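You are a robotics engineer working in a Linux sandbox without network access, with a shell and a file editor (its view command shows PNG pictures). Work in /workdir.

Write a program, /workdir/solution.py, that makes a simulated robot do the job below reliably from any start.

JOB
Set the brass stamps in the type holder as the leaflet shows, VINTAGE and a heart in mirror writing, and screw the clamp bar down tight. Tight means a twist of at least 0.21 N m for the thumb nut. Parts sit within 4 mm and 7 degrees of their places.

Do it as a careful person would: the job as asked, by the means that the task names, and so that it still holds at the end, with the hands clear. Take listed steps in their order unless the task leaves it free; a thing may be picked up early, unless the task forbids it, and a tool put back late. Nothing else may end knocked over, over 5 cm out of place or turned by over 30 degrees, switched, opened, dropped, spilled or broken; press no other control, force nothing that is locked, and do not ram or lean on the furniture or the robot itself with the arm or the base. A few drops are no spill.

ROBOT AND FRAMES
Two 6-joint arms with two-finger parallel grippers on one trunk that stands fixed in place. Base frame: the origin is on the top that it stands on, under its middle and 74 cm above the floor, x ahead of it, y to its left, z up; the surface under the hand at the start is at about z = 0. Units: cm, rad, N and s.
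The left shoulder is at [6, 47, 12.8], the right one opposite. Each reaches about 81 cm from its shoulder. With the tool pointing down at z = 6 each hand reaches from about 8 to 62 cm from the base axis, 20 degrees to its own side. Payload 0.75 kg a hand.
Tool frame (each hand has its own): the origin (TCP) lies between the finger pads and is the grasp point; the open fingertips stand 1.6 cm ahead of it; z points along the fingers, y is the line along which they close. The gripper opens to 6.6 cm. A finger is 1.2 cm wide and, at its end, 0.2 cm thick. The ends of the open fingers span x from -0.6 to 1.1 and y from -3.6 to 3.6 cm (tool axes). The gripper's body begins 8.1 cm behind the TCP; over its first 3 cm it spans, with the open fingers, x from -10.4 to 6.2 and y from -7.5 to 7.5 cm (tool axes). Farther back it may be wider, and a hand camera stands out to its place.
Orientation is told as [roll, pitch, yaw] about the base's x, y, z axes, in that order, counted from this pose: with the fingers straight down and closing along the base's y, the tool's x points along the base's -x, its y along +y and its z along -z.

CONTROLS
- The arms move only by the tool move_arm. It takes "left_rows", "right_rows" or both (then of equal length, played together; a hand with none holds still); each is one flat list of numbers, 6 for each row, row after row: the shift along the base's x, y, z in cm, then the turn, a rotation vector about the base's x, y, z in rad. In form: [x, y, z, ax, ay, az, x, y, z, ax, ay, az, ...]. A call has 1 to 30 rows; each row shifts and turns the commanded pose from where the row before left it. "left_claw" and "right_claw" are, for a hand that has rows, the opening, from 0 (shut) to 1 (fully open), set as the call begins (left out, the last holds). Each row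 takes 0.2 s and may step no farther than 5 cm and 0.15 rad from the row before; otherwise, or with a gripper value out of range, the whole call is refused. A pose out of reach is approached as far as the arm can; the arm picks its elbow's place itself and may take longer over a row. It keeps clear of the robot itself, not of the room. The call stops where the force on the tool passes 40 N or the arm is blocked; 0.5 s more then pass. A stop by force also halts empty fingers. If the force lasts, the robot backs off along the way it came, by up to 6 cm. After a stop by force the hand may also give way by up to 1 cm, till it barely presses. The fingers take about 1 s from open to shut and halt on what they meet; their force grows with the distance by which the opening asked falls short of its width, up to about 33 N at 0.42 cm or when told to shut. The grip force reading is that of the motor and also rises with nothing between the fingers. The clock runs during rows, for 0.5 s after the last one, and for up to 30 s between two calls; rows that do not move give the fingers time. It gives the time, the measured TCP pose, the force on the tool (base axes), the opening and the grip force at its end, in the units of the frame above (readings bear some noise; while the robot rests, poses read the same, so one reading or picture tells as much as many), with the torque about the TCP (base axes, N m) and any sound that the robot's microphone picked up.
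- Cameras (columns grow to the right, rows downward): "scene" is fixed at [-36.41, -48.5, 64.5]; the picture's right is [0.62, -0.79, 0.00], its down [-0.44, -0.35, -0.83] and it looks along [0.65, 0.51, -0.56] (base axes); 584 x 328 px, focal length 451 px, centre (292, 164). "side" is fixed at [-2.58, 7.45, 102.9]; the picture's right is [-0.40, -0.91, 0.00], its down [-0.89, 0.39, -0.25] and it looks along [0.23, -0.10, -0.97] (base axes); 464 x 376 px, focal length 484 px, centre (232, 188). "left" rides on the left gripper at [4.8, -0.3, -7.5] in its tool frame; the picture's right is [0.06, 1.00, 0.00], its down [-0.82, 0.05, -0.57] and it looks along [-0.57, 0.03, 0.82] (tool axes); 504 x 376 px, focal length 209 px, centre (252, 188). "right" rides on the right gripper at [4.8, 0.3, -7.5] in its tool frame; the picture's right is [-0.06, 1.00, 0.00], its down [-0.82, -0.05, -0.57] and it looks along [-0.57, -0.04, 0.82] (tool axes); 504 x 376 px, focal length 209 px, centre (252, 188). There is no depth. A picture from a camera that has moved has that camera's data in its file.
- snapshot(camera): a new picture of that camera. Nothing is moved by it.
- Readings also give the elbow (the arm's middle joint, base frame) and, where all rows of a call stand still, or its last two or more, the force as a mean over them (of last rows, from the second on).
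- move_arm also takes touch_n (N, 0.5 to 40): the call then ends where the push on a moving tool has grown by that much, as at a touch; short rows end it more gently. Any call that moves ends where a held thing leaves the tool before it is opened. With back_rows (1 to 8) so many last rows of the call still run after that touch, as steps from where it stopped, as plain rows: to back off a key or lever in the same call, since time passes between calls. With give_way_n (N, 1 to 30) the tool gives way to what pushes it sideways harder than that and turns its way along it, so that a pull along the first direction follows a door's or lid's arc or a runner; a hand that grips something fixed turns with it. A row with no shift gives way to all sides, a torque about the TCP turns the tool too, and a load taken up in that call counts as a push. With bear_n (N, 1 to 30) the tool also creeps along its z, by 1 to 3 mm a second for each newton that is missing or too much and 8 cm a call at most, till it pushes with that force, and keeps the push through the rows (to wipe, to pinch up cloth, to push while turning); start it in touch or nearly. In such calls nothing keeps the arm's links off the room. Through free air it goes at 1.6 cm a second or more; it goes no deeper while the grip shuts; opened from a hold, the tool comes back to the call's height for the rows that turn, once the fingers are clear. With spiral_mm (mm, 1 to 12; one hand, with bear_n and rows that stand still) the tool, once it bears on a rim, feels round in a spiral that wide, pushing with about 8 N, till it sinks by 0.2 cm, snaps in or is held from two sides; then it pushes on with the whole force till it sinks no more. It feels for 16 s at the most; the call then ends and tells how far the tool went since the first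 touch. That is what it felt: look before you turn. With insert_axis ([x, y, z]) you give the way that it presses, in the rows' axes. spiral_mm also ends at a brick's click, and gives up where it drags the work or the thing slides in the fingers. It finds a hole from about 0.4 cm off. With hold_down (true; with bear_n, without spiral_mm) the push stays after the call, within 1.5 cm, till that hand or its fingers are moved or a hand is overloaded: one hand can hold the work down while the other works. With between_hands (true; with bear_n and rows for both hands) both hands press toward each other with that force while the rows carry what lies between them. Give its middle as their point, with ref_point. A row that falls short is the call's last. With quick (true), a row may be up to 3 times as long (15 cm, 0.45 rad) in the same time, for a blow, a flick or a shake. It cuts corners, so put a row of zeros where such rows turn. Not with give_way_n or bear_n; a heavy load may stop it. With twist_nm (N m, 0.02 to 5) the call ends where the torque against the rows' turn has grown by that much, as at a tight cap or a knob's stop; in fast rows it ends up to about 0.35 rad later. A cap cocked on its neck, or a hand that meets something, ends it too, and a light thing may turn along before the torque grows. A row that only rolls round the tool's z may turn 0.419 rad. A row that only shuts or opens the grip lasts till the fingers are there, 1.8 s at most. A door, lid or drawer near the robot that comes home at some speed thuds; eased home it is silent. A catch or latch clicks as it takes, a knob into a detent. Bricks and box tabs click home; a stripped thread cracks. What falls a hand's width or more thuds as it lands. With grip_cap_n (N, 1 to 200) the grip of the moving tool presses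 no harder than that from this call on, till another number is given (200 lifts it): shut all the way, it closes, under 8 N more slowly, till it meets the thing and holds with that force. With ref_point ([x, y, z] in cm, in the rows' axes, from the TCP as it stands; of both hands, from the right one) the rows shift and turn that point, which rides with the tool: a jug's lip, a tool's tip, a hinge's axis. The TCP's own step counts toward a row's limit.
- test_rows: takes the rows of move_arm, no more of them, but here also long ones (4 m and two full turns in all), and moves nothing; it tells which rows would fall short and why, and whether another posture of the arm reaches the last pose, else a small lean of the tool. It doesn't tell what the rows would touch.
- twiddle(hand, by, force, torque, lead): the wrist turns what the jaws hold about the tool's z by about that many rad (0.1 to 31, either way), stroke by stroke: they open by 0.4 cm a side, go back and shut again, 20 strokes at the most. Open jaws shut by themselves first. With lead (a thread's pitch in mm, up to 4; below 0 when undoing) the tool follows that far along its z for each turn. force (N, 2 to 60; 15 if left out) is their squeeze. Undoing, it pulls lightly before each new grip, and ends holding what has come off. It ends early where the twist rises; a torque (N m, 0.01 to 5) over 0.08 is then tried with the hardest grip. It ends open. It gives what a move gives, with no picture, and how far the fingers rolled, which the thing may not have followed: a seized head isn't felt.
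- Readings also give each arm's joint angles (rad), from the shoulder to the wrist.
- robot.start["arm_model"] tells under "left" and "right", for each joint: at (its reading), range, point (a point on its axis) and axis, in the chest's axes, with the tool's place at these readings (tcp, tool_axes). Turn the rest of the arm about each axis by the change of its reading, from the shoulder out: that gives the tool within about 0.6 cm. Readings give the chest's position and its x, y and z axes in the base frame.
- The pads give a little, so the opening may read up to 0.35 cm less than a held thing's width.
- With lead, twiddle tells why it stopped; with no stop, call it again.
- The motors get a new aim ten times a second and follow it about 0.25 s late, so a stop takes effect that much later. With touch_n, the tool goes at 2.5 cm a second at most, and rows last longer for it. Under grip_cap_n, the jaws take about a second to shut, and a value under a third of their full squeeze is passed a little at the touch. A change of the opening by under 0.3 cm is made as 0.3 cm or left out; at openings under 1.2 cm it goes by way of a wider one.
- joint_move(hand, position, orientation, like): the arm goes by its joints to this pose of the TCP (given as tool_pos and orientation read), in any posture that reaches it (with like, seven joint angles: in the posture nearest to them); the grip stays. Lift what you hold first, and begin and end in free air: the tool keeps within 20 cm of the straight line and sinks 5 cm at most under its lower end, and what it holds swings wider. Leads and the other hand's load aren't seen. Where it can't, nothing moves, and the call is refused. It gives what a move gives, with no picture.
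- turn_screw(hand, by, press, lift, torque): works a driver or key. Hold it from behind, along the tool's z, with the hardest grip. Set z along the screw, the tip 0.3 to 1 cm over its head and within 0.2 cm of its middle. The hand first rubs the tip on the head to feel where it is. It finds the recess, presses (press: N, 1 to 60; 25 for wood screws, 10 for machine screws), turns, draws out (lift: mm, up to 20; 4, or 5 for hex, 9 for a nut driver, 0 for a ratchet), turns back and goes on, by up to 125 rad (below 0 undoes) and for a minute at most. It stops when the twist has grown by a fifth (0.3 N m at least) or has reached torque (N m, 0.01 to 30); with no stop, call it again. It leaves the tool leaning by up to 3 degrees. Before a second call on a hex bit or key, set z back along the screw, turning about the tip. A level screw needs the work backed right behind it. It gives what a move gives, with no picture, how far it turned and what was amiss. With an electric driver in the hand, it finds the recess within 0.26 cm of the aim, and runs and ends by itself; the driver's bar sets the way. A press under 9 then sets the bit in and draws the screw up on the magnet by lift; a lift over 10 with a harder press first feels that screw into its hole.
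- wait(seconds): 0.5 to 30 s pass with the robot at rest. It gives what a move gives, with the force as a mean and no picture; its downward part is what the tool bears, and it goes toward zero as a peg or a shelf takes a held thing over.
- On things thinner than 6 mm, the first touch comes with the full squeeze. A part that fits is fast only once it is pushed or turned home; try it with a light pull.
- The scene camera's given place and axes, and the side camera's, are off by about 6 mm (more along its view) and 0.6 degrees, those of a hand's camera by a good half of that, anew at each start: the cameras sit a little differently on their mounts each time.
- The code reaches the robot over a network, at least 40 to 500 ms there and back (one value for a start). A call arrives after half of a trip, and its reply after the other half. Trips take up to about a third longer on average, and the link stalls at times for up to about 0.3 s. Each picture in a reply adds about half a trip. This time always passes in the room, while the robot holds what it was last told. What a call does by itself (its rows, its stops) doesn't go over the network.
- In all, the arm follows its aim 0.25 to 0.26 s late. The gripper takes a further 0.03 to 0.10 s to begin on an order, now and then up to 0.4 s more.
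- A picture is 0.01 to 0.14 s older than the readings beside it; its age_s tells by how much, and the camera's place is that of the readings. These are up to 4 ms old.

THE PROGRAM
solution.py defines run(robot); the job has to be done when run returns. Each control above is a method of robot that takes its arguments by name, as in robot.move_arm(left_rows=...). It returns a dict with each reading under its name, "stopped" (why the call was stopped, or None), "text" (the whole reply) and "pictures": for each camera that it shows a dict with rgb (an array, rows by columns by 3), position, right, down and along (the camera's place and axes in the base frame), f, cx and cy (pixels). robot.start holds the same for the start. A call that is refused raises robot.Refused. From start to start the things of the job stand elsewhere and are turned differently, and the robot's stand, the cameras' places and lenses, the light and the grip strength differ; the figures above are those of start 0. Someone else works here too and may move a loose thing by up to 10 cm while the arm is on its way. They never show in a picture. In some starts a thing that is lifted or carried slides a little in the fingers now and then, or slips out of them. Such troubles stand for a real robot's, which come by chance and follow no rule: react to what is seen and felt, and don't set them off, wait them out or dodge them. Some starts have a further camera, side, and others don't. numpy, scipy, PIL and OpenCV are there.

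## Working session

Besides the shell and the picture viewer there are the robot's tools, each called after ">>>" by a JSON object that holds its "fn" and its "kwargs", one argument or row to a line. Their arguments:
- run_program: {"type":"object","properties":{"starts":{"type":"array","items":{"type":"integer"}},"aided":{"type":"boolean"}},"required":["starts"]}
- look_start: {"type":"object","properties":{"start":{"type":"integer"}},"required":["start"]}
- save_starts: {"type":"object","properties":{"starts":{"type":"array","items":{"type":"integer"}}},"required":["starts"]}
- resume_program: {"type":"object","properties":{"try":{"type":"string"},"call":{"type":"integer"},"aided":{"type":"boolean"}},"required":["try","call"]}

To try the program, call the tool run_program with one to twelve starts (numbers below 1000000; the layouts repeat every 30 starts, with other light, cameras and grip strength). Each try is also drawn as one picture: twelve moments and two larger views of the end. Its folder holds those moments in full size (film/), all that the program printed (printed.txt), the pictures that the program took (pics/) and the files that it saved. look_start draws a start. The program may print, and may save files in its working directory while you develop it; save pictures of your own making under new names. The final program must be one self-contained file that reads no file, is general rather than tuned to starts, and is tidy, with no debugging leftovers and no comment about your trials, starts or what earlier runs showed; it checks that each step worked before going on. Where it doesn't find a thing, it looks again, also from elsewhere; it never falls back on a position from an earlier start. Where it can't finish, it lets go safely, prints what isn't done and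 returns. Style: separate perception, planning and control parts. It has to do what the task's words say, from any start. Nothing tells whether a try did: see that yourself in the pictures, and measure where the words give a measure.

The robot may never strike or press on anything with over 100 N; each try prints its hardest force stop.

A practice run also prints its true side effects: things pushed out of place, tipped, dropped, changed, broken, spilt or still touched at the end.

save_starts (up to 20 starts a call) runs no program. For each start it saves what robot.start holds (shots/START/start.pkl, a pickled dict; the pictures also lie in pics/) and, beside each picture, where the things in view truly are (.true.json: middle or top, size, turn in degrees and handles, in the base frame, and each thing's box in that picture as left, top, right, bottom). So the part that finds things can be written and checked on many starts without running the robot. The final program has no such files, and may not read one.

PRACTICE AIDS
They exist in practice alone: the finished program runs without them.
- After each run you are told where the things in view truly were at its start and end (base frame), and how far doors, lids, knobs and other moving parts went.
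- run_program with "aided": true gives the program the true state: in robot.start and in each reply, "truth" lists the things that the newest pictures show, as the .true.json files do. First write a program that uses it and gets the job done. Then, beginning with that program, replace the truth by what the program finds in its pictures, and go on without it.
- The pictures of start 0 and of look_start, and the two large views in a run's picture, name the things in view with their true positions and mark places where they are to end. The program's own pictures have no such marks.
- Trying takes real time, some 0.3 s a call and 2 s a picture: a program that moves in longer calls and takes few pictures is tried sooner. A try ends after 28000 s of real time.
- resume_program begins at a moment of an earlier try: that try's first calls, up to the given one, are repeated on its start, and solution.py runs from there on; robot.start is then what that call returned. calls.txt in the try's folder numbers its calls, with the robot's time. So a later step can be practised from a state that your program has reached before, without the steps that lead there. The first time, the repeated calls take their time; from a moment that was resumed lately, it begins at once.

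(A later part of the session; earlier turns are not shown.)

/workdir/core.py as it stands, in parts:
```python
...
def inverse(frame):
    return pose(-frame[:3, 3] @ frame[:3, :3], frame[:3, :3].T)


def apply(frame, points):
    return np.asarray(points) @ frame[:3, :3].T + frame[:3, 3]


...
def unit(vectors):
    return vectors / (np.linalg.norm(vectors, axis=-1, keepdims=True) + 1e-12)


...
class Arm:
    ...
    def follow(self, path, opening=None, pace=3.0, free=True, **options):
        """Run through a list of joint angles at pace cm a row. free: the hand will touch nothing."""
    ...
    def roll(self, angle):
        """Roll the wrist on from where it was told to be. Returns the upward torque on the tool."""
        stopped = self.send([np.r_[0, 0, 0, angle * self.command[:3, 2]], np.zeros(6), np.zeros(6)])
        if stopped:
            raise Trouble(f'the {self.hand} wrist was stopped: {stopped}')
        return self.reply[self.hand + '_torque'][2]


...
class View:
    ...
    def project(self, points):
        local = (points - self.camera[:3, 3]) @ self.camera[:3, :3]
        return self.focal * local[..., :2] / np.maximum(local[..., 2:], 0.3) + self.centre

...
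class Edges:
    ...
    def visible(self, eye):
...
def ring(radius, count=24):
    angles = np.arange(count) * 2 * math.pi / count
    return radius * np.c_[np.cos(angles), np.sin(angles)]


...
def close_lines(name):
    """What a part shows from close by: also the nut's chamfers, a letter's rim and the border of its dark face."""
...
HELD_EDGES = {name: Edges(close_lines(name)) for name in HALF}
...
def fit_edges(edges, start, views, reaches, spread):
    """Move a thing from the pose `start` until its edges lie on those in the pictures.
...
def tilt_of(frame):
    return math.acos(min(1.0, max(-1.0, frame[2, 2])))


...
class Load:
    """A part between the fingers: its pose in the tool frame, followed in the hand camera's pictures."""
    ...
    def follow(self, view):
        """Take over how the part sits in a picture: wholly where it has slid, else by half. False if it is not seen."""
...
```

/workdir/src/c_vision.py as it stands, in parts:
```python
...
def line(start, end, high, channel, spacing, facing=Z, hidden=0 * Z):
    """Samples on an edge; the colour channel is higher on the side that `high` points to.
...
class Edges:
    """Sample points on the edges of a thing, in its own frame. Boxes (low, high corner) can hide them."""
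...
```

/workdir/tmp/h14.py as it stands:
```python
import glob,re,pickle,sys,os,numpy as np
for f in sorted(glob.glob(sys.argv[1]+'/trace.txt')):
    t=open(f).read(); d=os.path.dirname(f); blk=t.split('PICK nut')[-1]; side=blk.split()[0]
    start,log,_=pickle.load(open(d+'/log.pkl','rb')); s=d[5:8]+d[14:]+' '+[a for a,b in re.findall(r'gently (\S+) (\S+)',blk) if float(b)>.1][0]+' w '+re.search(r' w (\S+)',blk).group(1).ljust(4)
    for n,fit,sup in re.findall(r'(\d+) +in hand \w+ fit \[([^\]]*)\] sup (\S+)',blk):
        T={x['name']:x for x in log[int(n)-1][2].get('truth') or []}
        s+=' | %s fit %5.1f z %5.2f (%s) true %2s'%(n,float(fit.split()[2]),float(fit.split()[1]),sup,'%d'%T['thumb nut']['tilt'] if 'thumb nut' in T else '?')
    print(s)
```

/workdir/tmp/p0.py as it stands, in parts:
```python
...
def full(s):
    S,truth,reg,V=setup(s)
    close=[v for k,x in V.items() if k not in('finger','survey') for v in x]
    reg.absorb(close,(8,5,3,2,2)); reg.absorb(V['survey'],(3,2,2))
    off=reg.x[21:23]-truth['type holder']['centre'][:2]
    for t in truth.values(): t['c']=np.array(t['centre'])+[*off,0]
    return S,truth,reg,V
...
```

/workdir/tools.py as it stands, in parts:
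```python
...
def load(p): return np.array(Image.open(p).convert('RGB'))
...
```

>>> {"fn": "run_program", "kwargs": {
  "starts": [462,463,464,465,466,467,468,469],
  "aided": true
}}

```text
start 462: the program ran to its end; ended at 968 s after 541 calls; force stops 0; side effects: none; picture: runs/042_start462/film.png
truly, at the start (base frame, cm): type holder middle [21.7, 9.1, 2.6], turned -95.0 degrees; letter v stamp middle [41.1, -15.9, 2.3], turned -164.0 degrees; letter i stamp middle [14.2, -22.3, 1.2], turned 177.0 degrees; letter n stamp middle [28.8, -26.6, 2.3], turned -148.0 degrees; letter t stamp middle [32.6, -9.8, 2.3], turned -18.0 degrees; letter a stamp middle [15.5, -27.7, 2.3], turned 95.0 degrees; letter g stamp middle [35.8, -21.1, 2.3], turned 68.0 degrees; letter e stamp middle [21.5, -36.0, 0.8], turned 169.0 degrees; heart stamp middle [40.6, -8.6, 2.3], turned 164.0 degrees; blue clamp bar middle [37.0, 19.5, 1.6], turned -86.0 degrees; thumb nut middle [29.9, 25.9, 1.7], turned 171.0 degrees; letter h stamp middle [37.5, 9.0, 2.3], turned -90.0 degrees; type board middle [29.0, -3.0, 0.6], turned -90.0 degrees; leaflet middle [53.5, -3.0, 13.3], turned -90.0 degrees; letter l stamp middle [37.5, -14.5, 2.3], turned -94.0 degrees
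truly, at the end (base frame, cm): type holder middle [21.8, 9.0, 2.6], turned -95.0 degrees; letter v stamp middle [20.5, -4.9, 3.7], turned -95.0 degrees; letter i stamp middle [20.7, -3.3, 3.7], turned 85.0 degrees; letter n stamp middle [20.8, -1.8, 3.7], turned -95.0 degrees; letter t stamp middle [21.0, 0.0, 3.7], turned -95.0 degrees; letter a stamp middle [21.2, 1.9, 3.7], turned -95.0 degrees; letter g stamp middle [21.4, 4.1, 3.7], turned -95.0 degrees; letter e stamp middle [21.5, 6.0, 3.7], turned -95.0 degrees; heart stamp middle [21.7, 8.1, 3.7], turned -95.0 degrees; blue clamp bar middle [22.2, 13.1, 3.0], turned -95.0 degrees; thumb nut middle [22.3, 14.5, 4.1], turned 31.0 degrees; letter l stamp middle [37.5, -14.5, 2.3], turned -94.0 degrees; leaflet middle [39.9, 84.0, 13.3], turned -90.0 degrees; letter h stamp middle [37.5, 9.0, 2.3], turned -90.0 degrees
[541] Done: the line is set and the clamp is tight.

start 463: the program ran to its end; ended at 960 s after 513 calls; force stops 0; side effects: none; picture: runs/042_start463/film.png
truly, at the start (base frame, cm): type holder middle [26.0, 5.5, 2.6], turned -90.0 degrees; letter v stamp middle [39.2, -3.0, 2.3], turned 99.0 degrees; letter i stamp middle [19.4, -8.4, 2.3], turned 80.0 degrees; letter n stamp middle [23.0, -13.9, 2.3], turned 17.0 degrees; letter t stamp middle [38.6, 19.6, 2.3], turned -67.0 degrees; letter a stamp middle [23.0, -27.5, 2.3], turned 134.0 degrees; letter g stamp middle [39.8, -14.7, 2.3], turned -118.0 degrees; letter e stamp middle [16.4, -12.9, 2.3], turned 54.0 degrees; heart stamp middle [33.4, -9.0, 2.3], turned -161.0 degrees; blue clamp bar middle [44.0, 28.9, 1.4], turned -23.0 degrees; thumb nut middle [22.4, 26.6, 1.7], turned 177.0 degrees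; letter l stamp middle [37.5, -9.5, 2.3], turned -94.0 degrees; type board middle [29.0, 2.0, 0.6], turned -90.0 degrees; leaflet middle [53.8, 2.3, 13.3], turned -90.0 degrees; letter h stamp middle [37.5, 14.0, 2.3], turned -90.0 degrees
truly, at the end (base frame, cm): type holder middle [26.0, 5.5, 2.6], turned -90.0 degrees; letter v stamp middle [25.9, -8.5, 3.7], turned -90.0 degrees; letter i stamp middle [26.0, -6.9, 3.7], turned -90.0 degrees; letter n stamp middle [25.9, -5.3, 3.7], turned -90.0 degrees; letter t stamp middle [26.0, -3.6, 3.7], turned -90.0 degrees; letter a stamp middle [26.0, -1.6, 3.7], turned -90.0 degrees; letter g stamp middle [25.9, 0.6, 3.7], turned -90.0 degrees; letter e stamp middle [26.0, 2.5, 3.7], turned -90.0 degrees; heart stamp middle [26.0, 4.6, 3.7], turned -90.0 degrees; blue clamp bar middle [26.0, 9.6, 3.0], turned -90.0 degrees; thumb nut middle [26.0, 11.0, 4.1], turned 55.0 degrees; letter h stamp middle [37.5, 14.0, 2.3], turned -90.0 degrees; letter l stamp middle [37.5, -9.5, 2.3], turned -94.0 degrees
[513] Done: the line is set and the clamp is tight.

start 464: the program ran to its end; ended at 793 s after 430 calls; force stops 0; side effects: none; picture: runs/042_start464/film.png
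truly, at the start (base frame, cm): type holder middle [21.0, 0.5, 2.6], turned -90.0 degrees; letter v stamp middle [28.3, -18.0, 2.3], turned -149.0 degrees; letter i stamp middle [23.2, -25.5, 2.3], turned -131.0 degrees; letter n stamp middle [20.5, -21.5, 2.3], turned -29.0 degrees; letter t stamp middle [32.5, -19.7, 2.3], turned 141.0 degrees; letter a stamp middle [18.8, -27.1, 2.3], turned -89.0 degrees; letter g stamp middle [28.0, -8.3, 2.3], turned 80.0 degrees; letter e stamp middle [37.3, -32.6, 2.3], turned -33.0 degrees; heart stamp middle [33.6, 0.1, 2.3], turned -108.0 degrees; blue clamp bar middle [12.8, 3.2, 1.6], turned -15.0 degrees; thumb nut middle [16.2, 22.4, 1.7], turned 100.0 degrees; letter h stamp middle [32.5, 9.0, 2.3], turned -90.0 degrees; leaflet middle [49.2, -2.3, 13.3], turned -90.0 degrees; letter l stamp middle [32.5, -14.5, 2.3], turned -94.0 degrees; type board middle [24.0, -3.0, 0.6], turned -90.0 degrees
truly, at the end (base frame, cm): type holder middle [21.0, 0.6, 2.6], turned -90.0 degrees; letter v stamp middle [20.9, -13.4, 3.7], turned -90.0 degrees; letter i stamp middle [20.9, -11.8, 3.7], turned 90.0 degrees; letter n stamp middle [20.9, -10.2, 3.7], turned 90.0 degrees; letter t stamp middle [20.9, -8.5, 3.7], turned -90.0 degrees; letter a stamp middle [21.0, -6.5, 3.7], turned -90.0 degrees; letter g stamp middle [21.0, -4.3, 3.7], turned -90.0 degrees; letter e stamp middle [20.9, -2.4, 3.7], turned -90.0 degrees; heart stamp middle [21.0, -0.4, 3.7], turned -90.0 degrees; blue clamp bar middle [20.9, 4.7, 3.0], turned -90.0 degrees; thumb nut middle [21.0, 6.1, 4.1], turned -7.0 degrees; letter l stamp middle [32.5, -14.5, 2.3], turned -94.0 degrees; leaflet middle [34.9, 84.0, 13.3], turned -90.0 degrees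; letter h stamp middle [32.5, 9.0, 2.3], turned -90.0 degrees
[430] Done: the line is set and the clamp is tight.

start 465: the program ran to its end; ended at 1037 s after 616 calls; force stops 0; side effects: none; picture: runs/042_start465/film.png
truly, at the start (base frame, cm): type holder middle [21.0, 5.5, 2.6], turned -90.0 degrees; letter v stamp middle [35.3, 8.2, 2.3], turned 104.0 degrees; letter i stamp middle [37.6, -21.5, 2.3], turned -62.0 degrees; letter n stamp middle [24.6, -14.0, 2.3], turned 130.0 degrees; letter t stamp middle [31.1, 18.7, 2.3], turned 25.0 degrees; letter a stamp middle [29.0, -31.7, 1.1], turned 164.0 degrees; letter g stamp middle [28.4, 10.4, 2.3], turned -14.0 degrees; letter e stamp middle [15.1, -2.0, 2.3], turned -83.0 degrees; heart stamp middle [36.0, 2.0, 2.3], turned -109.0 degrees; blue clamp bar middle [32.7, 30.1, 1.6], turned -111.0 degrees; thumb nut middle [14.3, 16.8, 1.7], turned -62.0 degrees; letter l stamp middle [32.5, -9.5, 2.3], turned -94.0 degrees; letter h stamp middle [32.5, 14.0, 2.3], turned -90.0 degrees; leaflet middle [48.5, 2.0, 13.3], turned -90.0 degrees; type board middle [24.0, 2.0, 0.6], turned -90.0 degrees
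truly, at the end (base frame, cm): type holder middle [21.0, 5.6, 2.6], turned -90.0 degrees; letter v stamp middle [21.0, -8.4, 3.7], turned -90.0 degrees; letter i stamp middle [21.0, -6.8, 3.7], turned 89.0 degrees; letter n stamp middle [21.0, -5.3, 3.7], turned -91.0 degrees; letter t stamp middle [21.0, -3.5, 3.7], turned -90.0 degrees; letter a stamp middle [21.0, -1.6, 3.7], turned -90.0 degrees; letter g stamp middle [21.1, 0.6, 3.7], turned -90.0 degrees; letter e stamp middle [21.1, 2.6, 3.7], turned -90.0 degrees; heart stamp middle [21.1, 4.6, 3.7], turned -90.0 degrees; blue clamp bar middle [21.0, 9.7, 3.0], turned -90.0 degrees; thumb nut middle [21.0, 11.0, 4.1], turned -159.0 degrees; letter h stamp middle [32.5, 14.0, 2.3], turned -90.0 degrees; letter l stamp middle [32.5, -9.5, 2.3], turned -94.0 degrees
[616] Done: the line is set and the clamp is tight.

start 466: the program ran to its end; ended at 831 s after 480 calls; force stops 0; side effects: none; picture: runs/042_start466/film.png
truly, at the start (base frame, cm): type holder middle [31.0, 0.5, 2.6], turned -90.0 degrees; letter v stamp middle [46.1, -7.2, 2.3], turned -107.0 degrees; letter i stamp middle [22.4, -25.2, 2.3], turned -139.0 degrees; letter n stamp middle [29.7, -19.0, 2.3], turned 70.0 degrees; letter t stamp middle [41.9, -0.5, 2.3], turned -13.0 degrees; letter a stamp middle [44.4, -30.3, 2.3], turned 31.0 degrees; letter g stamp middle [38.2, -18.5, 2.3], turned -62.0 degrees; letter e stamp middle [24.8, -4.3, 2.3], turned 26.0 degrees; heart stamp middle [41.4, 18.9, 2.3], turned 148.0 degrees; blue clamp bar middle [23.1, 9.4, 1.6], turned -123.0 degrees; thumb nut middle [31.9, 21.3, 1.7], turned 51.0 degrees; letter h stamp middle [42.5, 9.0, 2.3], turned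 -90.0 degrees; type board middle [34.0, -3.0, 0.6], turned -90.0 degrees; letter l stamp middle [42.5, -14.5, 2.3], turned -94.0 degrees; leaflet middle [59.0, -1.1, 13.3], turned -91.0 degrees
truly, at the end (base frame, cm): type holder middle [31.0, 0.4, 2.6], turned -90.0 degrees; letter v stamp middle [31.0, -13.5, 3.7], turned -90.0 degrees; letter i stamp middle [31.0, -11.9, 3.7], turned 90.0 degrees; letter n stamp middle [31.0, -10.4, 3.7], turned -90.0 degrees; letter t stamp middle [31.0, -8.6, 3.7], turned -90.0 degrees; letter a stamp middle [31.0, -6.7, 3.7], turned -90.0 degrees; letter g stamp middle [31.0, -4.5, 3.7], turned -90.0 degrees; letter e stamp middle [31.0, -2.6, 3.7], turned -90.0 degrees; heart stamp middle [31.0, -0.5, 3.7], turned -90.0 degrees; blue clamp bar middle [31.0, 4.5, 3.0], turned -90.0 degrees; thumb nut middle [31.0, 5.9, 4.1], turned -73.0 degrees; letter l stamp middle [42.5, -14.5, 2.3], turned -94.0 degrees; letter h stamp middle [42.5, 9.0, 2.3], turned -90.0 degrees
[480] Done: the line is set and the clamp is tight.

start 467: the program ran to its end; ended at 1274 s after 675 calls; force stops 0; side effects: none; picture: runs/042_start467/film.png
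truly, at the start (base frame, cm): type holder middle [18.6, 6.3, 2.6], turned -88.0 degrees; letter v stamp middle [28.8, 8.0, 2.3], turned -94.0 degrees; letter i stamp middle [35.4, -27.3, 2.3], turned 147.0 degrees; letter n stamp middle [15.5, -13.8, 2.3], turned -87.0 degrees; letter t stamp middle [36.2, -8.0, 2.3], turned 6.0 degrees; letter a stamp middle [27.1, -4.6, 2.3], turned 142.0 degrees; letter g stamp middle [32.6, -18.5, 2.3], turned 79.0 degrees; letter e stamp middle [11.8, -1.7, 2.3], turned -180.0 degrees; heart stamp middle [36.1, 7.1, 2.3], turned -21.0 degrees; blue clamp bar middle [26.0, 32.7, 1.6], turned 173.0 degrees; thumb nut middle [32.1, 26.0, 1.7], turned -46.0 degrees; letter h stamp middle [32.5, 14.0, 2.3], turned -90.0 degrees; leaflet middle [49.1, 0.0, 13.3], turned -91.0 degrees; type board middle [24.0, 2.0, 0.6], turned -90.0 degrees; letter l stamp middle [32.5, -9.5, 2.3], turned -94.0 degrees
truly, at the end (base frame, cm): type holder middle [18.5, 6.2, 2.6], turned -87.0 degrees; letter v stamp middle [19.1, -7.8, 3.7], turned -87.0 degrees; letter i stamp middle [19.0, -6.2, 3.7], turned 93.0 degrees; letter n stamp middle [19.0, -4.6, 3.7], turned 93.0 degrees; letter t stamp middle [18.9, -2.9, 3.7], turned -87.0 degrees; letter a stamp middle [18.9, -0.9, 3.7], turned -87.0 degrees; letter g stamp middle [18.7, 1.3, 3.7], turned -87.0 degrees; letter e stamp middle [18.6, 3.2, 3.7], turned -87.0 degrees; heart stamp middle [18.6, 5.2, 3.7], turned -87.0 degrees; blue clamp bar middle [18.3, 10.3, 3.0], turned -87.0 degrees; thumb nut middle [18.2, 11.7, 4.1], turned 168.0 degrees; letter h stamp middle [32.5, 13.9, 2.3], turned -90.0 degrees; letter l stamp middle [32.5, -9.6, 2.3], turned -94.0 degrees
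[192] Setback: the right arm was stopped: stopped in row 1 (right hand): the held thing left the tool; the commanded pose is now the measured one
[263] Setback: not found: A
[675] Done: the line is set and the clamp is tight.

start 468: the program ran to its end; ended at 879 s after 556 calls; force stops 0; side effects: none; picture: runs/042_start468/film.png
truly, at the start (base frame, cm): type holder middle [25.0, 1.3, 2.6], turned -119.0 degrees; letter v stamp middle [39.0, 4.8, 2.3], turned 21.0 degrees; letter i stamp middle [22.2, -19.9, 2.3], turned 16.0 degrees; letter n stamp middle [30.9, -27.2, 2.3], turned 168.0 degrees; letter t stamp middle [43.8, 3.1, 2.3], turned -174.0 degrees; letter a stamp middle [41.4, -27.0, 2.3], turned -63.0 degrees; letter g stamp middle [43.1, -19.0, 2.3], turned 118.0 degrees; letter e stamp middle [36.7, -20.7, 2.3], turned -78.0 degrees; heart stamp middle [38.3, -3.1, 2.3], turned 80.0 degrees; blue clamp bar middle [30.5, 31.9, 1.6], turned 42.0 degrees; thumb nut middle [31.5, 24.4, 1.7], turned -117.0 degrees; letter h stamp middle [39.7, 14.6, 2.3], turned -90.0 degrees; type board middle [31.2, 2.7, 0.6], turned -90.0 degrees; letter l stamp middle [39.6, -8.9, 2.3], turned -95.0 degrees; leaflet middle [57.4, 2.1, 13.3], turned -90.0 degrees
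truly, at the end (base frame, cm): type holder middle [25.0, 1.2, 2.6], turned -118.0 degrees; letter v stamp middle [18.4, -11.1, 3.7], turned -118.0 degrees; letter i stamp middle [19.2, -9.7, 3.7], turned 62.0 degrees; letter n stamp middle [19.9, -8.3, 3.7], turned -118.0 degrees; letter t stamp middle [20.8, -6.8, 3.7], turned -118.0 degrees; letter a stamp middle [21.6, -5.1, 3.7], turned -118.0 degrees; letter g stamp middle [22.7, -3.1, 3.7], turned -118.0 degrees; letter e stamp middle [23.6, -1.4, 3.7], turned -118.0 degrees; heart stamp middle [24.6, 0.4, 3.7], turned -118.0 degrees; blue clamp bar middle [27.0, 4.8, 3.0], turned -119.0 degrees; thumb nut middle [27.6, 6.0, 4.1], turned 115.0 degrees; letter h stamp middle [39.8, 14.5, 2.3], turned -90.0 degrees; letter l stamp middle [39.7, -9.0, 2.3], turned -95.0 degrees
[556] Done: the line is set and the clamp is tight.

start 469: the program ran to its end; ended at 780 s after 483 calls; force stops 0; side effects: none; picture: runs/042_start469/film.png
truly, at the start (base frame, cm): type holder middle [26.0, 0.5, 2.6], turned -90.0 degrees; letter v stamp middle [37.3, 18.4, 2.3], turned -177.0 degrees; letter i stamp middle [25.0, -22.9, 2.3], turned -54.0 degrees; letter n stamp middle [17.3, 2.9, 2.3], turned -94.0 degrees; letter t stamp middle [38.8, -24.4, 2.3], turned -131.0 degrees; letter a stamp middle [23.2, -30.9, 2.3], turned 13.0 degrees; letter g stamp middle [33.4, -3.8, 2.3], turned 88.0 degrees; letter e stamp middle [32.0, -8.5, 2.3], turned 54.0 degrees; heart stamp middle [37.5, -3.0, 2.3], turned -86.0 degrees; blue clamp bar middle [37.7, 26.6, 1.6], turned 101.0 degrees; thumb nut middle [24.3, 20.8, 1.7], turned 124.0 degrees; letter h stamp middle [37.5, 9.0, 2.3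], turned -90.0 degrees; type board middle [29.0, -3.0, 0.6], turned -90.0 degrees; leaflet middle [53.5, -3.0, 13.3], turned -90.0 degrees; letter l stamp middle [37.5, -14.5, 2.3], turned -94.0 degrees
truly, at the end (base frame, cm): type holder middle [26.0, 0.4, 2.6], turned -90.0 degrees; letter v stamp middle [26.0, -13.6, 3.7], turned -90.0 degrees; letter i stamp middle [26.0, -12.0, 3.7], turned 90.0 degrees; letter n stamp middle [26.0, -10.5, 3.7], turned 90.0 degrees; letter t stamp middle [26.0, -8.7, 3.7], turned -90.0 degrees; letter a stamp middle [26.0, -6.8, 3.7], turned -90.0 degrees; letter g stamp middle [26.1, -4.6, 3.7], turned -90.0 degrees; letter e stamp middle [26.0, -2.6, 3.7], turned -90.0 degrees; heart stamp middle [26.0, -0.6, 3.7], turned -90.0 degrees; blue clamp bar middle [26.1, 4.4, 3.0], turned -90.0 degrees; thumb nut middle [26.0, 5.9, 4.1], turned 1.0 degrees; letter l stamp middle [37.5, -14.5, 2.3], turned -94.0 degrees; leaflet middle [39.9, 84.0, 13.3], turned -90.0 degrees; letter h stamp middle [37.5, 9.0, 2.3], turned -90.0 degrees
[79] Setback: V is not where it was
[204] Setback: the right arm was stopped: stopped in row 4 (right hand): the held thing left the tool; the commanded pose is now the measured one
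[483] Done: the line is set and the clamp is tight.
```

```bash
cd /workdir && ./py tmp/h4.py 'runs/042_*'; ./py tmp/h14.py 'runs/042_*' | cut -c1-220; for d in runs/042_*; do echo $d $(grep gently $d/trace.txt | tail -2 | cut -c1-80); done; sed -n 20,50p runs/042_start467/trace.txt | cut -c1-180
```

```text
-5 042467 [-0.06 -0.00 -0.17] 2.9 29.9
-3 042465 [ 0.11  0.08  0.10] 2.0 29.8
-1 042464 [-0.06  0.01 -0.10] 4.9 29.9
4 042463 [ 0.00  0.06 -0.15] 2.4 30.0
5 042469 [-0.09  0.05 -0.20] 3.5 29.9
7 042462 [ 0.01 -0.01 -0.09] 3.8 29.9
9 042466 [-0.09 -0.04 -0.17] 1.1 30.2
35 042468 [-0.07  0.06 -0.08] 0.8 33.2
8 [-0.03  0.03 -0.11] [ 0.06  0.04  0.09]
042462 29.9 w 2.91 | 398 fit  -0.1 z -0.13 (0.93) true  1 | 400 fit  -0.3 z -0.05 (0.96) true  0 | 403 fit  -1.1 z -0.12 (0.86) true  0
042463 30.0 w 2.82 | 370 fit   0.0 z -0.11 (0.96) true  0 | 372 fit  -0.1 z -0.06 (0.96) true  0 | 375 fit  -1.0 z -0.10 (0.73) true  1
042464 29.9 w 2.83 | 300 fit   0.0 z -0.06 (0.94) true  0 | 302 fit   0.0 z -0.05 (0.92) true  0 | 305 fit   0.1 z -0.06 (0.77) true  0
042465 29.8 w 2.82 | 476 fit  -0.1 z -0.00 (0.94) true  0 | 478 fit  -0.5 z -0.00 (0.96) true  0 | 481 fit  -1.8 z -0.19 (0.78) true  0 | 483 fit  -8.1 z  0.35 (0.69) true  0 | 485 fit  -1.8 z -0.00 (0.77) true  8
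042466 30.2 w 2.9  | 337 fit  -0.2 z -0.11 (0.92) true  0 | 339 fit   0.4 z -0.07 (0.92) true  0 | 342 fit  -0.8 z -0.10 (0.86) true  0
042467 29.9 w 2.82 | 540 fit   3.2 z  0.09 (0.95) true  2 | 542 fit   1.5 z  0.07 (0.97) true  1 | 545 fit  -1.9 z -0.09 (0.87) true  1
042468 33.2 w 2.82 | 383 fit  -0.3 z -0.06 (0.90) true  0 | 385 fit  -0.7 z -0.02 (0.93) true  0 | 388 fit  -1.5 z -0.13 (0.91) true  0
042469 29.9 w 2.92 | 342 fit   0.4 z -0.11 (0.90) true  0 | 344 fit  -1.0 z -0.05 (0.96) true  0 | 348 fit  -1.3 z -0.17 (0.91) true  1
runs/042_start462 485 gently 26.9 0.040 idle 0.09 [0.08 0.04 0.07 0.03 0.12 0.1 0.1 0.13 0.0 519 gently 29.9 0.317 idle 0.08 [0.04 0.08 0.06 0.06 0.1 0.05 0.11 0.05 0.0
runs/042_start463 454 gently 26.9 0.052 idle 0.06 [0.01 0.03 0.02 0.08 0.09 0.06 0.05 0.06 0.0 491 gently 30.0 0.310 idle 0.07 [0.09 0.06 0.08 0.09 0.06 0.04 0.09 0.07 0.0
runs/042_start464 375 gently 26.9 0.028 idle 0.06 [ 0.08 -0.01 0.04 0.05 0.09 0.08 0.07 409 gently 29.9 0.297 idle 0.08 [0.1 0.13 0.09 0.12 0.02 0.09 0.08 0.08 0.0
runs/042_start465 556 gently 26.6 0.048 idle 0.09 [0.05 0.06 0.09 0.06 0.12 0.11 0.11 0.09 0.1 596 gently 29.8 0.290 idle 0.09 [0.07 0.04 0.07 0.07 0.03 0.05 0.04 0.04 0.0
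runs/042_start466 415 gently 26.9 0.032 idle 0.08 [0.05 0.08 0.07 0.05 0.08 0.04 0.09 0.08 0.0 458 gently 30.2 0.310 idle 0.07 [0.12 0.06 0.07 0.01 0.1 0.04 0.06 0.06 0.0
runs/042_start467 622 gently 26.9 0.035 idle 0.09 [0.07 0.06 0.04 0.08 0.07 0.11 0.11 0.05 0.0 656 gently 29.9 0.305 idle 0.10 [0.08 0.12 0.04 0.08 0.11 0.12 0.13 0.1 0.0
runs/042_start468 514 gently 32.1 0.030 idle 0.07 [0.05 0.08 0.11 0.05 0.08 0.09 0.07 0.01 0.0 534 gently 33.2 0.330 idle 0.07 [0.07 0.07 0.06 0.1 0.09 0.4 0.34 0.28 0.1
runs/042_start469 428 gently 26.9 0.032 idle 0.07 [0.02 0.07 0.05 0.05 0.02 0.09 0.1 0.05 0.0 462 gently 29.9 0.330 idle 0.08 [0.08 0.07 0.1 0.08 0.1 0.07 0.1 0.05 0.0
 134    lower (-0.45, 0, 0.05) at [-0.33 -0.02  0.19] True F [0.2, -0.7, 4.7]
 135    release [12.36 -0.03  2.73] yaw 0 tilt 0 F [1.4, 6.6, -0.6]
 138    check I [12.39 -0.03  2.53] yaw -0 tilt 0 | true [12.31  0.07] z 2.58 yaw 180 tilt 0
 138 PICK N right [ 16.02 -13.68   2.32] yaw 94 tilt 0 lean 0 open 4.0 cost 0.0 -> seat
 146    held [0.3  0.   1.52] want [0.22 0.   1.6 ] w 2.11 f 33.5
 148       in hand True fit [ 0.01 -0.   -0.03] sup 0.83  
 151       in hand True fit [ 0.04 -0.07  0.09] sup 0.82  
 151       track True [ 0.01 -0.13 -0.  ]
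 153    lined [ 0.02  0.05 -0.02]
 154    lower (-0.45, 0, 0.05) at [-0.4   0.02  0.09] True F [0.0, -0.9, 3.7]
 155    release [10.83 -0.04  2.76] yaw 0 tilt 0 F [2.4, 9.5, -3.0]
 158    check N [10.86 -0.02  2.53] yaw -0 tilt 0 | true [10.81  0.02] z 2.58 yaw 180 tilt 0
 158 PICK T right [36.78 -7.66  2.29] yaw 7 tilt 0 lean 0 open 4.0 cost 0.1 -> seat
 171    held [ 0.3  -0.    1.54] want [0.37 0.   1.6 ] w 2.1 f 33.6
 173       in hand True fit [-0.01  0.14 -0.22] sup 0.95  
 173       track True [-0.01  0.21 -0.  ]
 176       in hand True fit [ 0.03  0.01 -0.3 ] sup 0.84  
 178    lined [ 0.02  0.   -0.09]
 179    lower (-0.45, 0, 0.05) at [-0.48  0.04  0.13] True F [0.5, 0.7, 0.9]
 180    release [ 9.25 -0.02  2.54] yaw 0 tilt 0 F [0.4, 5.7, -1.8]
 183    check T [ 9.21 -0.02  2.53] yaw -0 tilt 0 | true [ 9.1  -0.02] z 2.58 yaw 0 tilt 0
 183 PICK A right [27.55 -4.38  2.31] yaw 143 tilt 0 lean 0 open 4.0 cost 0.0 -> seat
 190    held [0.3 0.  1.5] want [0.27 0.   1.6 ] w 2.11 f 33.0
 192 !!!! Setback: the right arm was stopped: stopped in row 1 (right hand): the held thing left the tool; the commanded pose is now the measured one
 203 inspected [27.55 -4.38  2.31] sought ['A'] unknown []
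 203 survey
 253       confirm nut True [-0.05 -0.03 -0.09] 0.88
 253       confirm bar True [-0.01 -0.   -0.  ] 0.82
 253 survey done: holder [18.89  6.45  1.12] yaw -87 tilt 0 sought ['A'] unknown [[19.0, 3.0]]
 258       track True [-0.01  0.16  0.  ]
 263 inspected [19.42  3.2   3.2 ] sought ['A'] unknown [[19.0, 3.0]]
```

```bash
cd /workdir && cat tmp/h14.py; ls tmp/h1[56].py; cat tmp/h15.py; cat tmp/h16.py; sed -n 50,75p runs/042_start467/trace.txt | cut -c1-180
```

```text
import glob,re,pickle,sys,os,numpy as np
for f in sorted(glob.glob(sys.argv[1]+'/trace.txt')):
    t=open(f).read(); d=os.path.dirname(f); blk=t.split('PICK nut')[-1]; side=blk.split()[0]
    start,log,_=pickle.load(open(d+'/log.pkl','rb')); s=d[5:8]+d[14:]+' '+[a for a,b in re.findall(r'gently (\S+) (\S+)',blk) if float(b)>.1][0]+' w '+re.search(r' w (\S+)',blk).group(1).ljust(4)
    for n,fit,sup in re.findall(r'(\d+) +in hand \w+ fit \[([^\]]*)\] sup (\S+)',blk):
        T={x['name']:x for x in log[int(n)-1][2].get('truth') or []}
        s+=' | %s fit %5.1f z %5.2f (%s) true %2s'%(n,float(fit.split()[2]),float(fit.split()[1]),sup,'%d'%T['thumb nut']['tilt'] if 'thumb nut' in T else '?')
    print(s)
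tmp/h15.py
tmp/h16.py
"""collect in-hand views of the nut with true tilt"""
import sys,importlib.util,pickle,copy; sys.path.insert(0,'/workdir')
import devlog,numpy as np
for folder in sys.argv[1:]:
    spec=importlib.util.spec_from_file_location('old',folder+'/solution.py'); old=importlib.util.module_from_spec(spec); sys.modules['old']=old; spec.loader.exec_module(old)
    robot=devlog.Replay(folder); job=old.Job(robot); D=[]; fo=old.Load.follow
    def follow(s,v):
        if s.name=='nut':
            if not hasattr(s,'first'): s.first=s.frame.copy()
            T={x['name']:x for x in robot.log[robot.i-1][2].get('truth') or []}
            D.append((robot.i,copy.deepcopy(s),copy.deepcopy(v),job.hand.tool,T.get('thumb nut')))
        return fo(s,v)
    old.Load.follow=follow
    old.Job.tighten=lambda s:1/0
    try: job.work()
    except Exception as e: print(repr(e))
    pickle.dump(D,open('/tmp/nut_%s.pkl'%folder.split('/')[1],'wb')); print(folder,len(D),flush=True)
import sys,pickle,copy,glob; sys.path.insert(0,'/workdir')
import numpy as np, cv2
import core; sys.modules['old']=core
from core import *
rows=[]
for s in ('041_start456','040_start433','041_start450'):
    row=[]
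    for i,L,v,tool,T in pickle.load(open('/tmp/nut_%s.pkl'%s,'rb'))[:3]:
        k=6; c=v.project(L.first[:3,3]).astype(int)-[50,40]; im=cv2.resize(np.clip(v.rgb[c[1]:c[1]+80,c[0]:c[0]+100]*1.3,0,255).astype(np.uint8),None,fx=k,fy=k,interpolation=cv2.INTER_CUBIC)
        L.follow(v); E=HELD_EDGES['nut']
        for F,col in ((L.first,(0,255,0)),(L.frame,(255,0,255))):
            vis=E.visible(apply(inverse(F),v.camera[:3,3]))
            for p in v.project(apply(F,E.points[vis])): cv2.circle(im,tuple(int(x) for x in (p-c+.5)*k),2,col,-1)
        row.append(im)
    rows.append(np.hstack(row))
cv2.imwrite('tmp/ov.png',np.vstack(rows)[...,::-1])
 263 inspected [19.42  3.2   3.2 ] sought ['A'] unknown [[19.0, 3.0]]
 263 !!!! Setback: not found: A
 263 survey
 313       confirm nut True [ 0.02  0.04 -0.02] 0.88
 313       confirm bar True [0.01 0.04 0.  ] 0.79
 313 survey done: holder [18.89  6.47  1.12] yaw -87 tilt 0 sought ['A'] unknown [[19.0, 3.0]]
 318       track True [0.01 0.13 0.  ]
 323 inspected [19.34  3.35  3.2 ] sought [] unknown []
 323       [19.12  3.07  3.91] yaw 141 tilt 169 | A [3.39 0.09 2.79] yaw -132 tilt 169 | true [3.51 0.18] z 2.98 yaw 133 tilt 146
 324 PICK A left [19.12  3.07  3.91] yaw 141 tilt 169 lean 20 open 4.0 cost 3.3 -> [29.    0.    2.43] yaw 141 tilt 101
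 335    held [ 0.31 -0.    1.43] want [0.27 0.   1.6 ] w 2.06 f 33.5
 337       in hand True fit [-0.16  0.28 -2.  ] sup 0.92 SLID [-0.16  0.28 -2.  ] 
 339       in hand True fit [-0.03  0.01 -0.34] sup 0.50 SLID [ -0.04  -0.43 -21.84] wide 0.99
 340    release [6.93 9.61 1.2 ] yaw -132 tilt 102 F [-1.4, 4.5, -0.4]
 352 inspected [29.    0.    2.22] sought [] unknown []
 352       [28.47  0.22  2.23] yaw 51 tilt 90 | A [6.73 9.29 1.11] yaw 139 tilt 90 | true [6.73 9.27] z 1.08 yaw 140 tilt 90
 352    check A [6.73 9.29 1.11] yaw 139 tilt 90 | true [6.73 9.27] z 1.08 yaw 140 tilt 90
 354 PICK A right [28.47  0.22  2.23] yaw 51 tilt 90 lean 40 open 4.0 cost 1.6 -> [29.    0.    2.47] yaw -159 tilt 11
 362    held [0.3  0.   1.12] want [0.27 0.   1.2 ] w 2.06 f 33.2
 364       in hand True fit [-0.05  0.11  0.5 ] sup 0.93  
 366       in hand True fit [-0.01  0.01  0.36] sup 0.80  
 367    release [6.88 9.78 1.37] yaw -71 tilt 11 F [0.0, -1.5, 1.7]
 370    check A [7.11 9.85 1.15] yaw -72 tilt 0 | true [7.15 9.86] z 1.18 yaw -71 tilt 0
 371 PICK A left [29.07 -0.16  2.27] yaw -159 tilt 0 lean 0 open 4.0 cost 0.0 -> seat
 384    held [ 0.21 -0.    1.63] want [0.27 0.   1.6 ] w 2.11 f 33.2
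 386       in hand True fit [0.01 0.05 0.62] sup 0.90  
```

```bash
cd /workdir && nproc && (for d in runs/042_*; do echo $d; done | xargs -P 4 -n 1 ./py tmp/h15.py) 2>&1 | grep runs; cat > tmp/h23.py <<'E'
import sys,pickle,copy,glob; sys.path.insert(0,'/workdir')
import numpy as np, cv2
import core; sys.modules['old']=core
from core import *
rows=[]
for s,sl in (('042_start465',slice(1,4)),('042_start463',slice(0,3))):
    row=[]
    for i,L,v,tool,T in pickle.load(open('/tmp/nut_%s.pkl'%s,'rb'))[sl]:
        k=6; c=v.project(L.first[:3,3]).astype(int)-[50,40]; im=cv2.resize(np.clip(v.rgb[c[1]:c[1]+80,c[0]:c[0]+100]*1.3,0,255).astype(np.uint8),None,fx=k,fy=k,interpolation=cv2.INTER_CUBIC)
        L.follow(v); E=HELD_EDGES['nut']
        for F,col in ((L.first,(0,255,0)),(L.frame,(255,0,255))):
            vis=E.visible(apply(inverse(F),v.camera[:3,3]))
            for p in v.project(apply(F,E.points[vis])): cv2.circle(im,tuple(int(x) for x in (p-c+.5)*k),2,col,-1)
        row.append(im)
    rows.append(np.hstack(row))
cv2.imwrite('tmp/ov.png',np.vstack(rows)[...,::-1])
E
./py tmp/h23.py
```

```text
2
runs/042_start464 3
runs/042_start463 3
runs/042_start462 3
runs/042_start465 5
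runs/042_start466 3
runs/042_start468 3
runs/042_start469 3
runs/042_start467 3
```

View /workdir/tmp/ov.png

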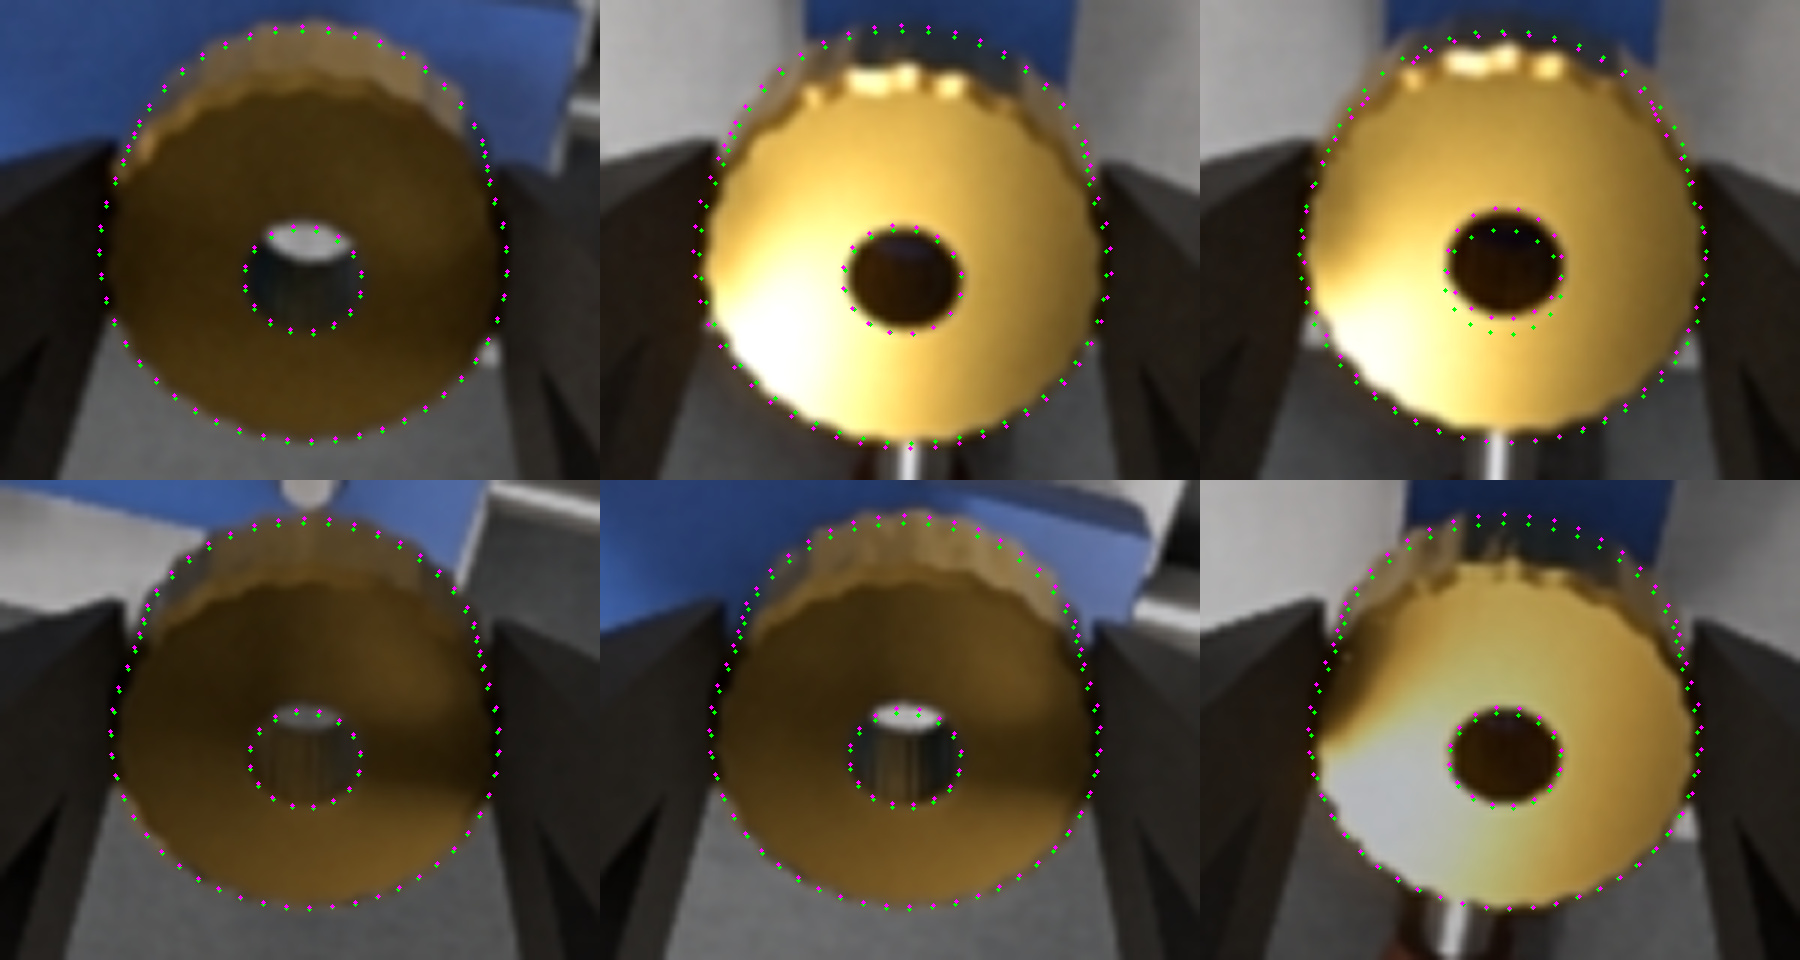

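```bash
cd /workdir && grep -n "^def line" -A62 src/c_vision.py; cat > tmp/h24.py <<'E'
import sys; sys.path.insert(0,'/workdir/tmp')
from h17 import *
def crease(r,z,ch):
    rim=np.c_[ring(r),np.full(24,z)]
    return [line(a,b,unit((a+b)*(1,1,0))-Z,ch,0.25,unit((a+b)*(1,1,0)),-Z) for a,b in zip(rim,np.roll(rim,1,axis=0))]
def ev2(E):
    HELD_EDGES['nut']=E; R=[]; cur=None; bad=[]
    for s,i,L,v,tool,T in D:
        if cur is None or not np.allclose(cur.first,L.first): cur=copy.deepcopy(L); cur.frame=L.first.copy()
        cur.follow(v); e=np.degrees(tilt_of(tool@cur.frame))-T['tilt']; R.append((e,fit_edges(E,cur.frame,[v],(0.1,0.1),Load.SLIDING)[1]))
        if abs(e)>3: bad.append((s[-3:],i,round(float(e),1)))
    R=np.array(R); return 'tilt err med %.2f p90 %.1f max %.1f sup %.2f'%(np.median(abs(R[:,0])),np.percentile(abs(R[:,0]),90),abs(R[:,0]).max(),np.median(R[:,1])),bad
base=close_lines('nut')
print('base',*ev2(Edges(base)))
for r,z in ((1.385,0.6),(1.44,0.55),(1.485,0.5)):
    print(r,z,*ev2(Edges(base+crease(r,z,0*X))),flush=True)
for p in (0.08,0.04,0.02):
    Load.SLIDING=(0.5, 0.02, 0.5, 0.02, p, 0.02)
    print('prior',p,*ev2(Edges(base)))
E
./py tmp/h24.py
```

```text
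56:def line(start, end, high, channel, spacing, facing=Z, hidden=0 * Z):
57-    """Samples on an edge; the colour channel is higher on the side that `high` points to.
58-
59-    The edge shows when the face with the normal `facing` does, and that with the normal `hidden` does not.
60-    """
61-    start, end = np.array(start, float), np.array(end, float)
62-    count = max(1, round(np.linalg.norm(end - start) / spacing))
63-    return [np.r_[start + (end - start) * (k + 0.5) / count, unit(end - start), high, channel, facing, hidden]
64-            for k in range(count)]
65-
66-
67-class Edges:
68-    """Sample points on the edges of a thing, in its own frame. Boxes (low, high corner) can hide them."""
69-
70-    def __init__(self, lines, boxes=()):
71-        columns = np.split(np.vstack(lines), 6, axis=1)
72-        self.points, self.along, self.high, self.channel, self.facing, self.hidden = columns
73-        self.boxes = [np.array(box, float) for box in boxes]
74-
75-    def visible(self, eye):
76-        rays = eye - self.points + 1e-9
77-        towards = unit(rays)
78-        seen = ((towards * self.facing).sum(1) > 0.05) & ((towards * self.hidden).sum(1) <= 0.05)
79-        for low, high in self.boxes:
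80-            one, other = (low + 0.02 - self.points) / rays, (high - 0.02 - self.points) / rays
81-            seen &= np.maximum(one, other).min(1) < np.maximum(np.minimum(one, other).max(1), 0)
82-        return seen
83-
84-
85-def match_edges(view, edges, frame, radius):
86-    """Look for each visible edge sample within radius pixels of where the frame puts it.
87-
88-    Returns the samples' places, how their pixels move across the edge per cm, the offsets found
89-    (pixels) and the number of samples that should have been seen.
90-    """
91-    eye, axes = view.camera[:3, 3], view.camera[:3, :3]
92-    points = apply(frame, edges.points)
93-    pixels = view.project(points)
94-    keep = edges.visible(apply(inverse(frame), eye)) & view.at(pixels[None])[1][0] & ((points - eye) @ axes[:, 2] > 1)
95-    if not keep.any():
96-        return points[keep], points[keep], np.zeros(0), 0
97-    points, pixels = points[keep], pixels[keep]
98-    normal = np.cross(points - eye, edges.along[keep] @ frame[:3, :3].T)
99-    normal *= np.where((normal * (edges.high[keep] @ frame[:3, :3].T)).sum(1) < 0, -1, 1)[:, None]
100-    normal /= np.linalg.norm(normal @ axes[:, :2], axis=1)[:, None] + 1e-9
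101-    slope = normal * view.focal / ((points - eye) @ axes[:, 2])[:, None]
102-
103-    step, reach = max(0.5, radius / 12), (1 if radius < 6 else 2)
104-    count = round(radius / step) + reach + 1
105-    offsets = np.arange(-count, count + 1) * step
106-    colours, free = view.at(pixels[:, None] + offsets[:, None] * (normal @ axes[:, :2])[:, None])
107-    change = colours[:, 2 * reach:] - colours[:, :-2 * reach]
108-    channel = edges.channel[keep]
109-    rise = np.where(channel.any(1)[:, None], np.einsum('nkc,nc->nk', change, channel), np.linalg.norm(change, axis=2))
110-    offsets = offsets[reach:-reach]
111-    peak = (rise[:, 1:-1] >= rise[:, :-2]) & (rise[:, 1:-1] >= rise[:, 2:]) & free[:, reach + 1:-reach - 1]
112-    score = np.where(peak, rise[:, 1:-1], 0) / (1 + (offsets[1:-1] / radius) ** 2)
113-    best, rows = score.argmax(1) + 1, np.arange(len(points))
114-    left, top, right = rise[rows, best - 1], rise[rows, best], rise[rows, best + 1]
115-    offset = offsets[best] + step * 0.5 * (left - right) / np.minimum(left - 2 * top + right, -1e-6)
116-    found = score.max(1) > 2.5
117-    return points[found], slope[found], offset[found], len(points)
118-
135
base tilt err med 0.51 p90 1.6 max 8.2 sup 0.90 [('419', 453, -4.0), ('456', 370, -3.7), ('465', 483, 8.2), ('465', 485, -6.9)]
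1.385 0.6 tilt err med 0.41 p90 1.2 max 7.8 sup 0.89 [('446', 367, 4.8), ('465', 483, 7.4), ('465', 485, -7.8)]
1.44 0.55 tilt err med 2.07 p90 3.8 max 4.8 sup 0.84 [('419', 451, -3.4), ('419', 453, -3.6), ('433', 377, 3.5), ('433', 379, 3.5), ('441', 375, -4.5), ('441', 392, 3.4), ('441', 395, 3.2), ('441', 397, 3.3), ('442', 367, 3.5), ('444', 383, 4.8), ('444', 385, 3.2), ('446', 365, -3.1), ('446', 367, 3.7), ('447', 522, 3.4), ('447', 524, -3.2), ('447', 542, 3.9), ('447', 544, -4.4), ('447', 547, -3.2), ('448', 397, -3.4), ('451', 428, -3.3), ('453', 402, 4.0), ('453', 404, -3.5), ('453', 425, 4.5), ('453', 426, 4.4), ('455', 436, 3.8), ('455', 438, -4.4), ('455', 441, -3.9), ('456', 370, -3.7), ('457', 334, 3.2), ('457', 357, 3.8), ('457', 359, -4.3), ('457', 362, -3.6), ('457', 364, -3.4), ('460', 391, -3.2), ('460', 394, -3.6), ('461', 436, 3.6), ('461', 438, -3.2), ('461', 443, -3.4), ('465', 483, 4.5), ('465', 485, -4.3), ('467', 540, 4.0), ('468', 388, 3.3), ('469', 342, 3.2)]
1.485 0.5 tilt err med 0.76 p90 6.1 max 10.0 sup 0.83 [('419', 453, -3.7), ('419', 467, 4.6), ('441', 375, -4.1), ('447', 522, 5.8), ('447', 524, -5.8), ('447', 542, 7.1), ('447', 544, -7.5), ('447', 547, -6.5), ('449', 326, 5.9), ('449', 328, -4.2), ('453', 420, 6.5), ('455', 436, 6.5), ('455', 438, -7.2), ('455', 441, -6.8), ('456', 365, 5.9), ('457', 357, 6.5), ('457', 359, -7.2), ('457', 362, -6.6), ('457', 364, -3.5), ('458', 439, 6.1), ('458', 441, -5.7), ('458', 444, -6.0), ('460', 389, 5.0), ('460', 391, -4.8), ('460', 394, -4.0), ('460', 396, 3.4), ('461', 436, 6.4), ('461', 438, -4.1), ('463', 370, 3.8), ('464', 300, 4.9), ('464', 302, 4.4), ('464', 305, 3.3), ('465', 483, 10.0), ('465', 485, -5.8), ('467', 540, 6.7), ('467', 542, 4.9), ('468', 383, 5.1), ('468', 385, 3.7), ('469',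 342, 4.5), ('469', 344, 3.2)]
prior 0.08 tilt err med 0.49 p90 1.4 max 4.2 sup 0.90 [('419', 453, -4.2)]
prior 0.04 tilt err med 0.56 p90 1.8 max 5.7 sup 0.90 [('419', 451, -3.2), ('419', 453, -4.6), ('446', 365, -3.5), ('446', 367, 3.1), ('465', 483, 5.7), ('465', 485, -4.3)]
prior 0.02 tilt err med 0.43 p90 3.0 max 7.7 sup 0.90 [('419', 451, -3.5), ('419', 453, -4.9), ('441', 375, -4.6), ('446', 365, -6.7), ('446', 367, 6.5), ('451', 428, -3.2), ('453', 425, 3.9), ('453', 426, 3.4), ('459', 437, -4.0), ('459', 439, 5.2), ('461', 443, -4.4), ('461', 445, 4.1), ('465', 483, 7.7), ('465', 485, -6.8)]
```

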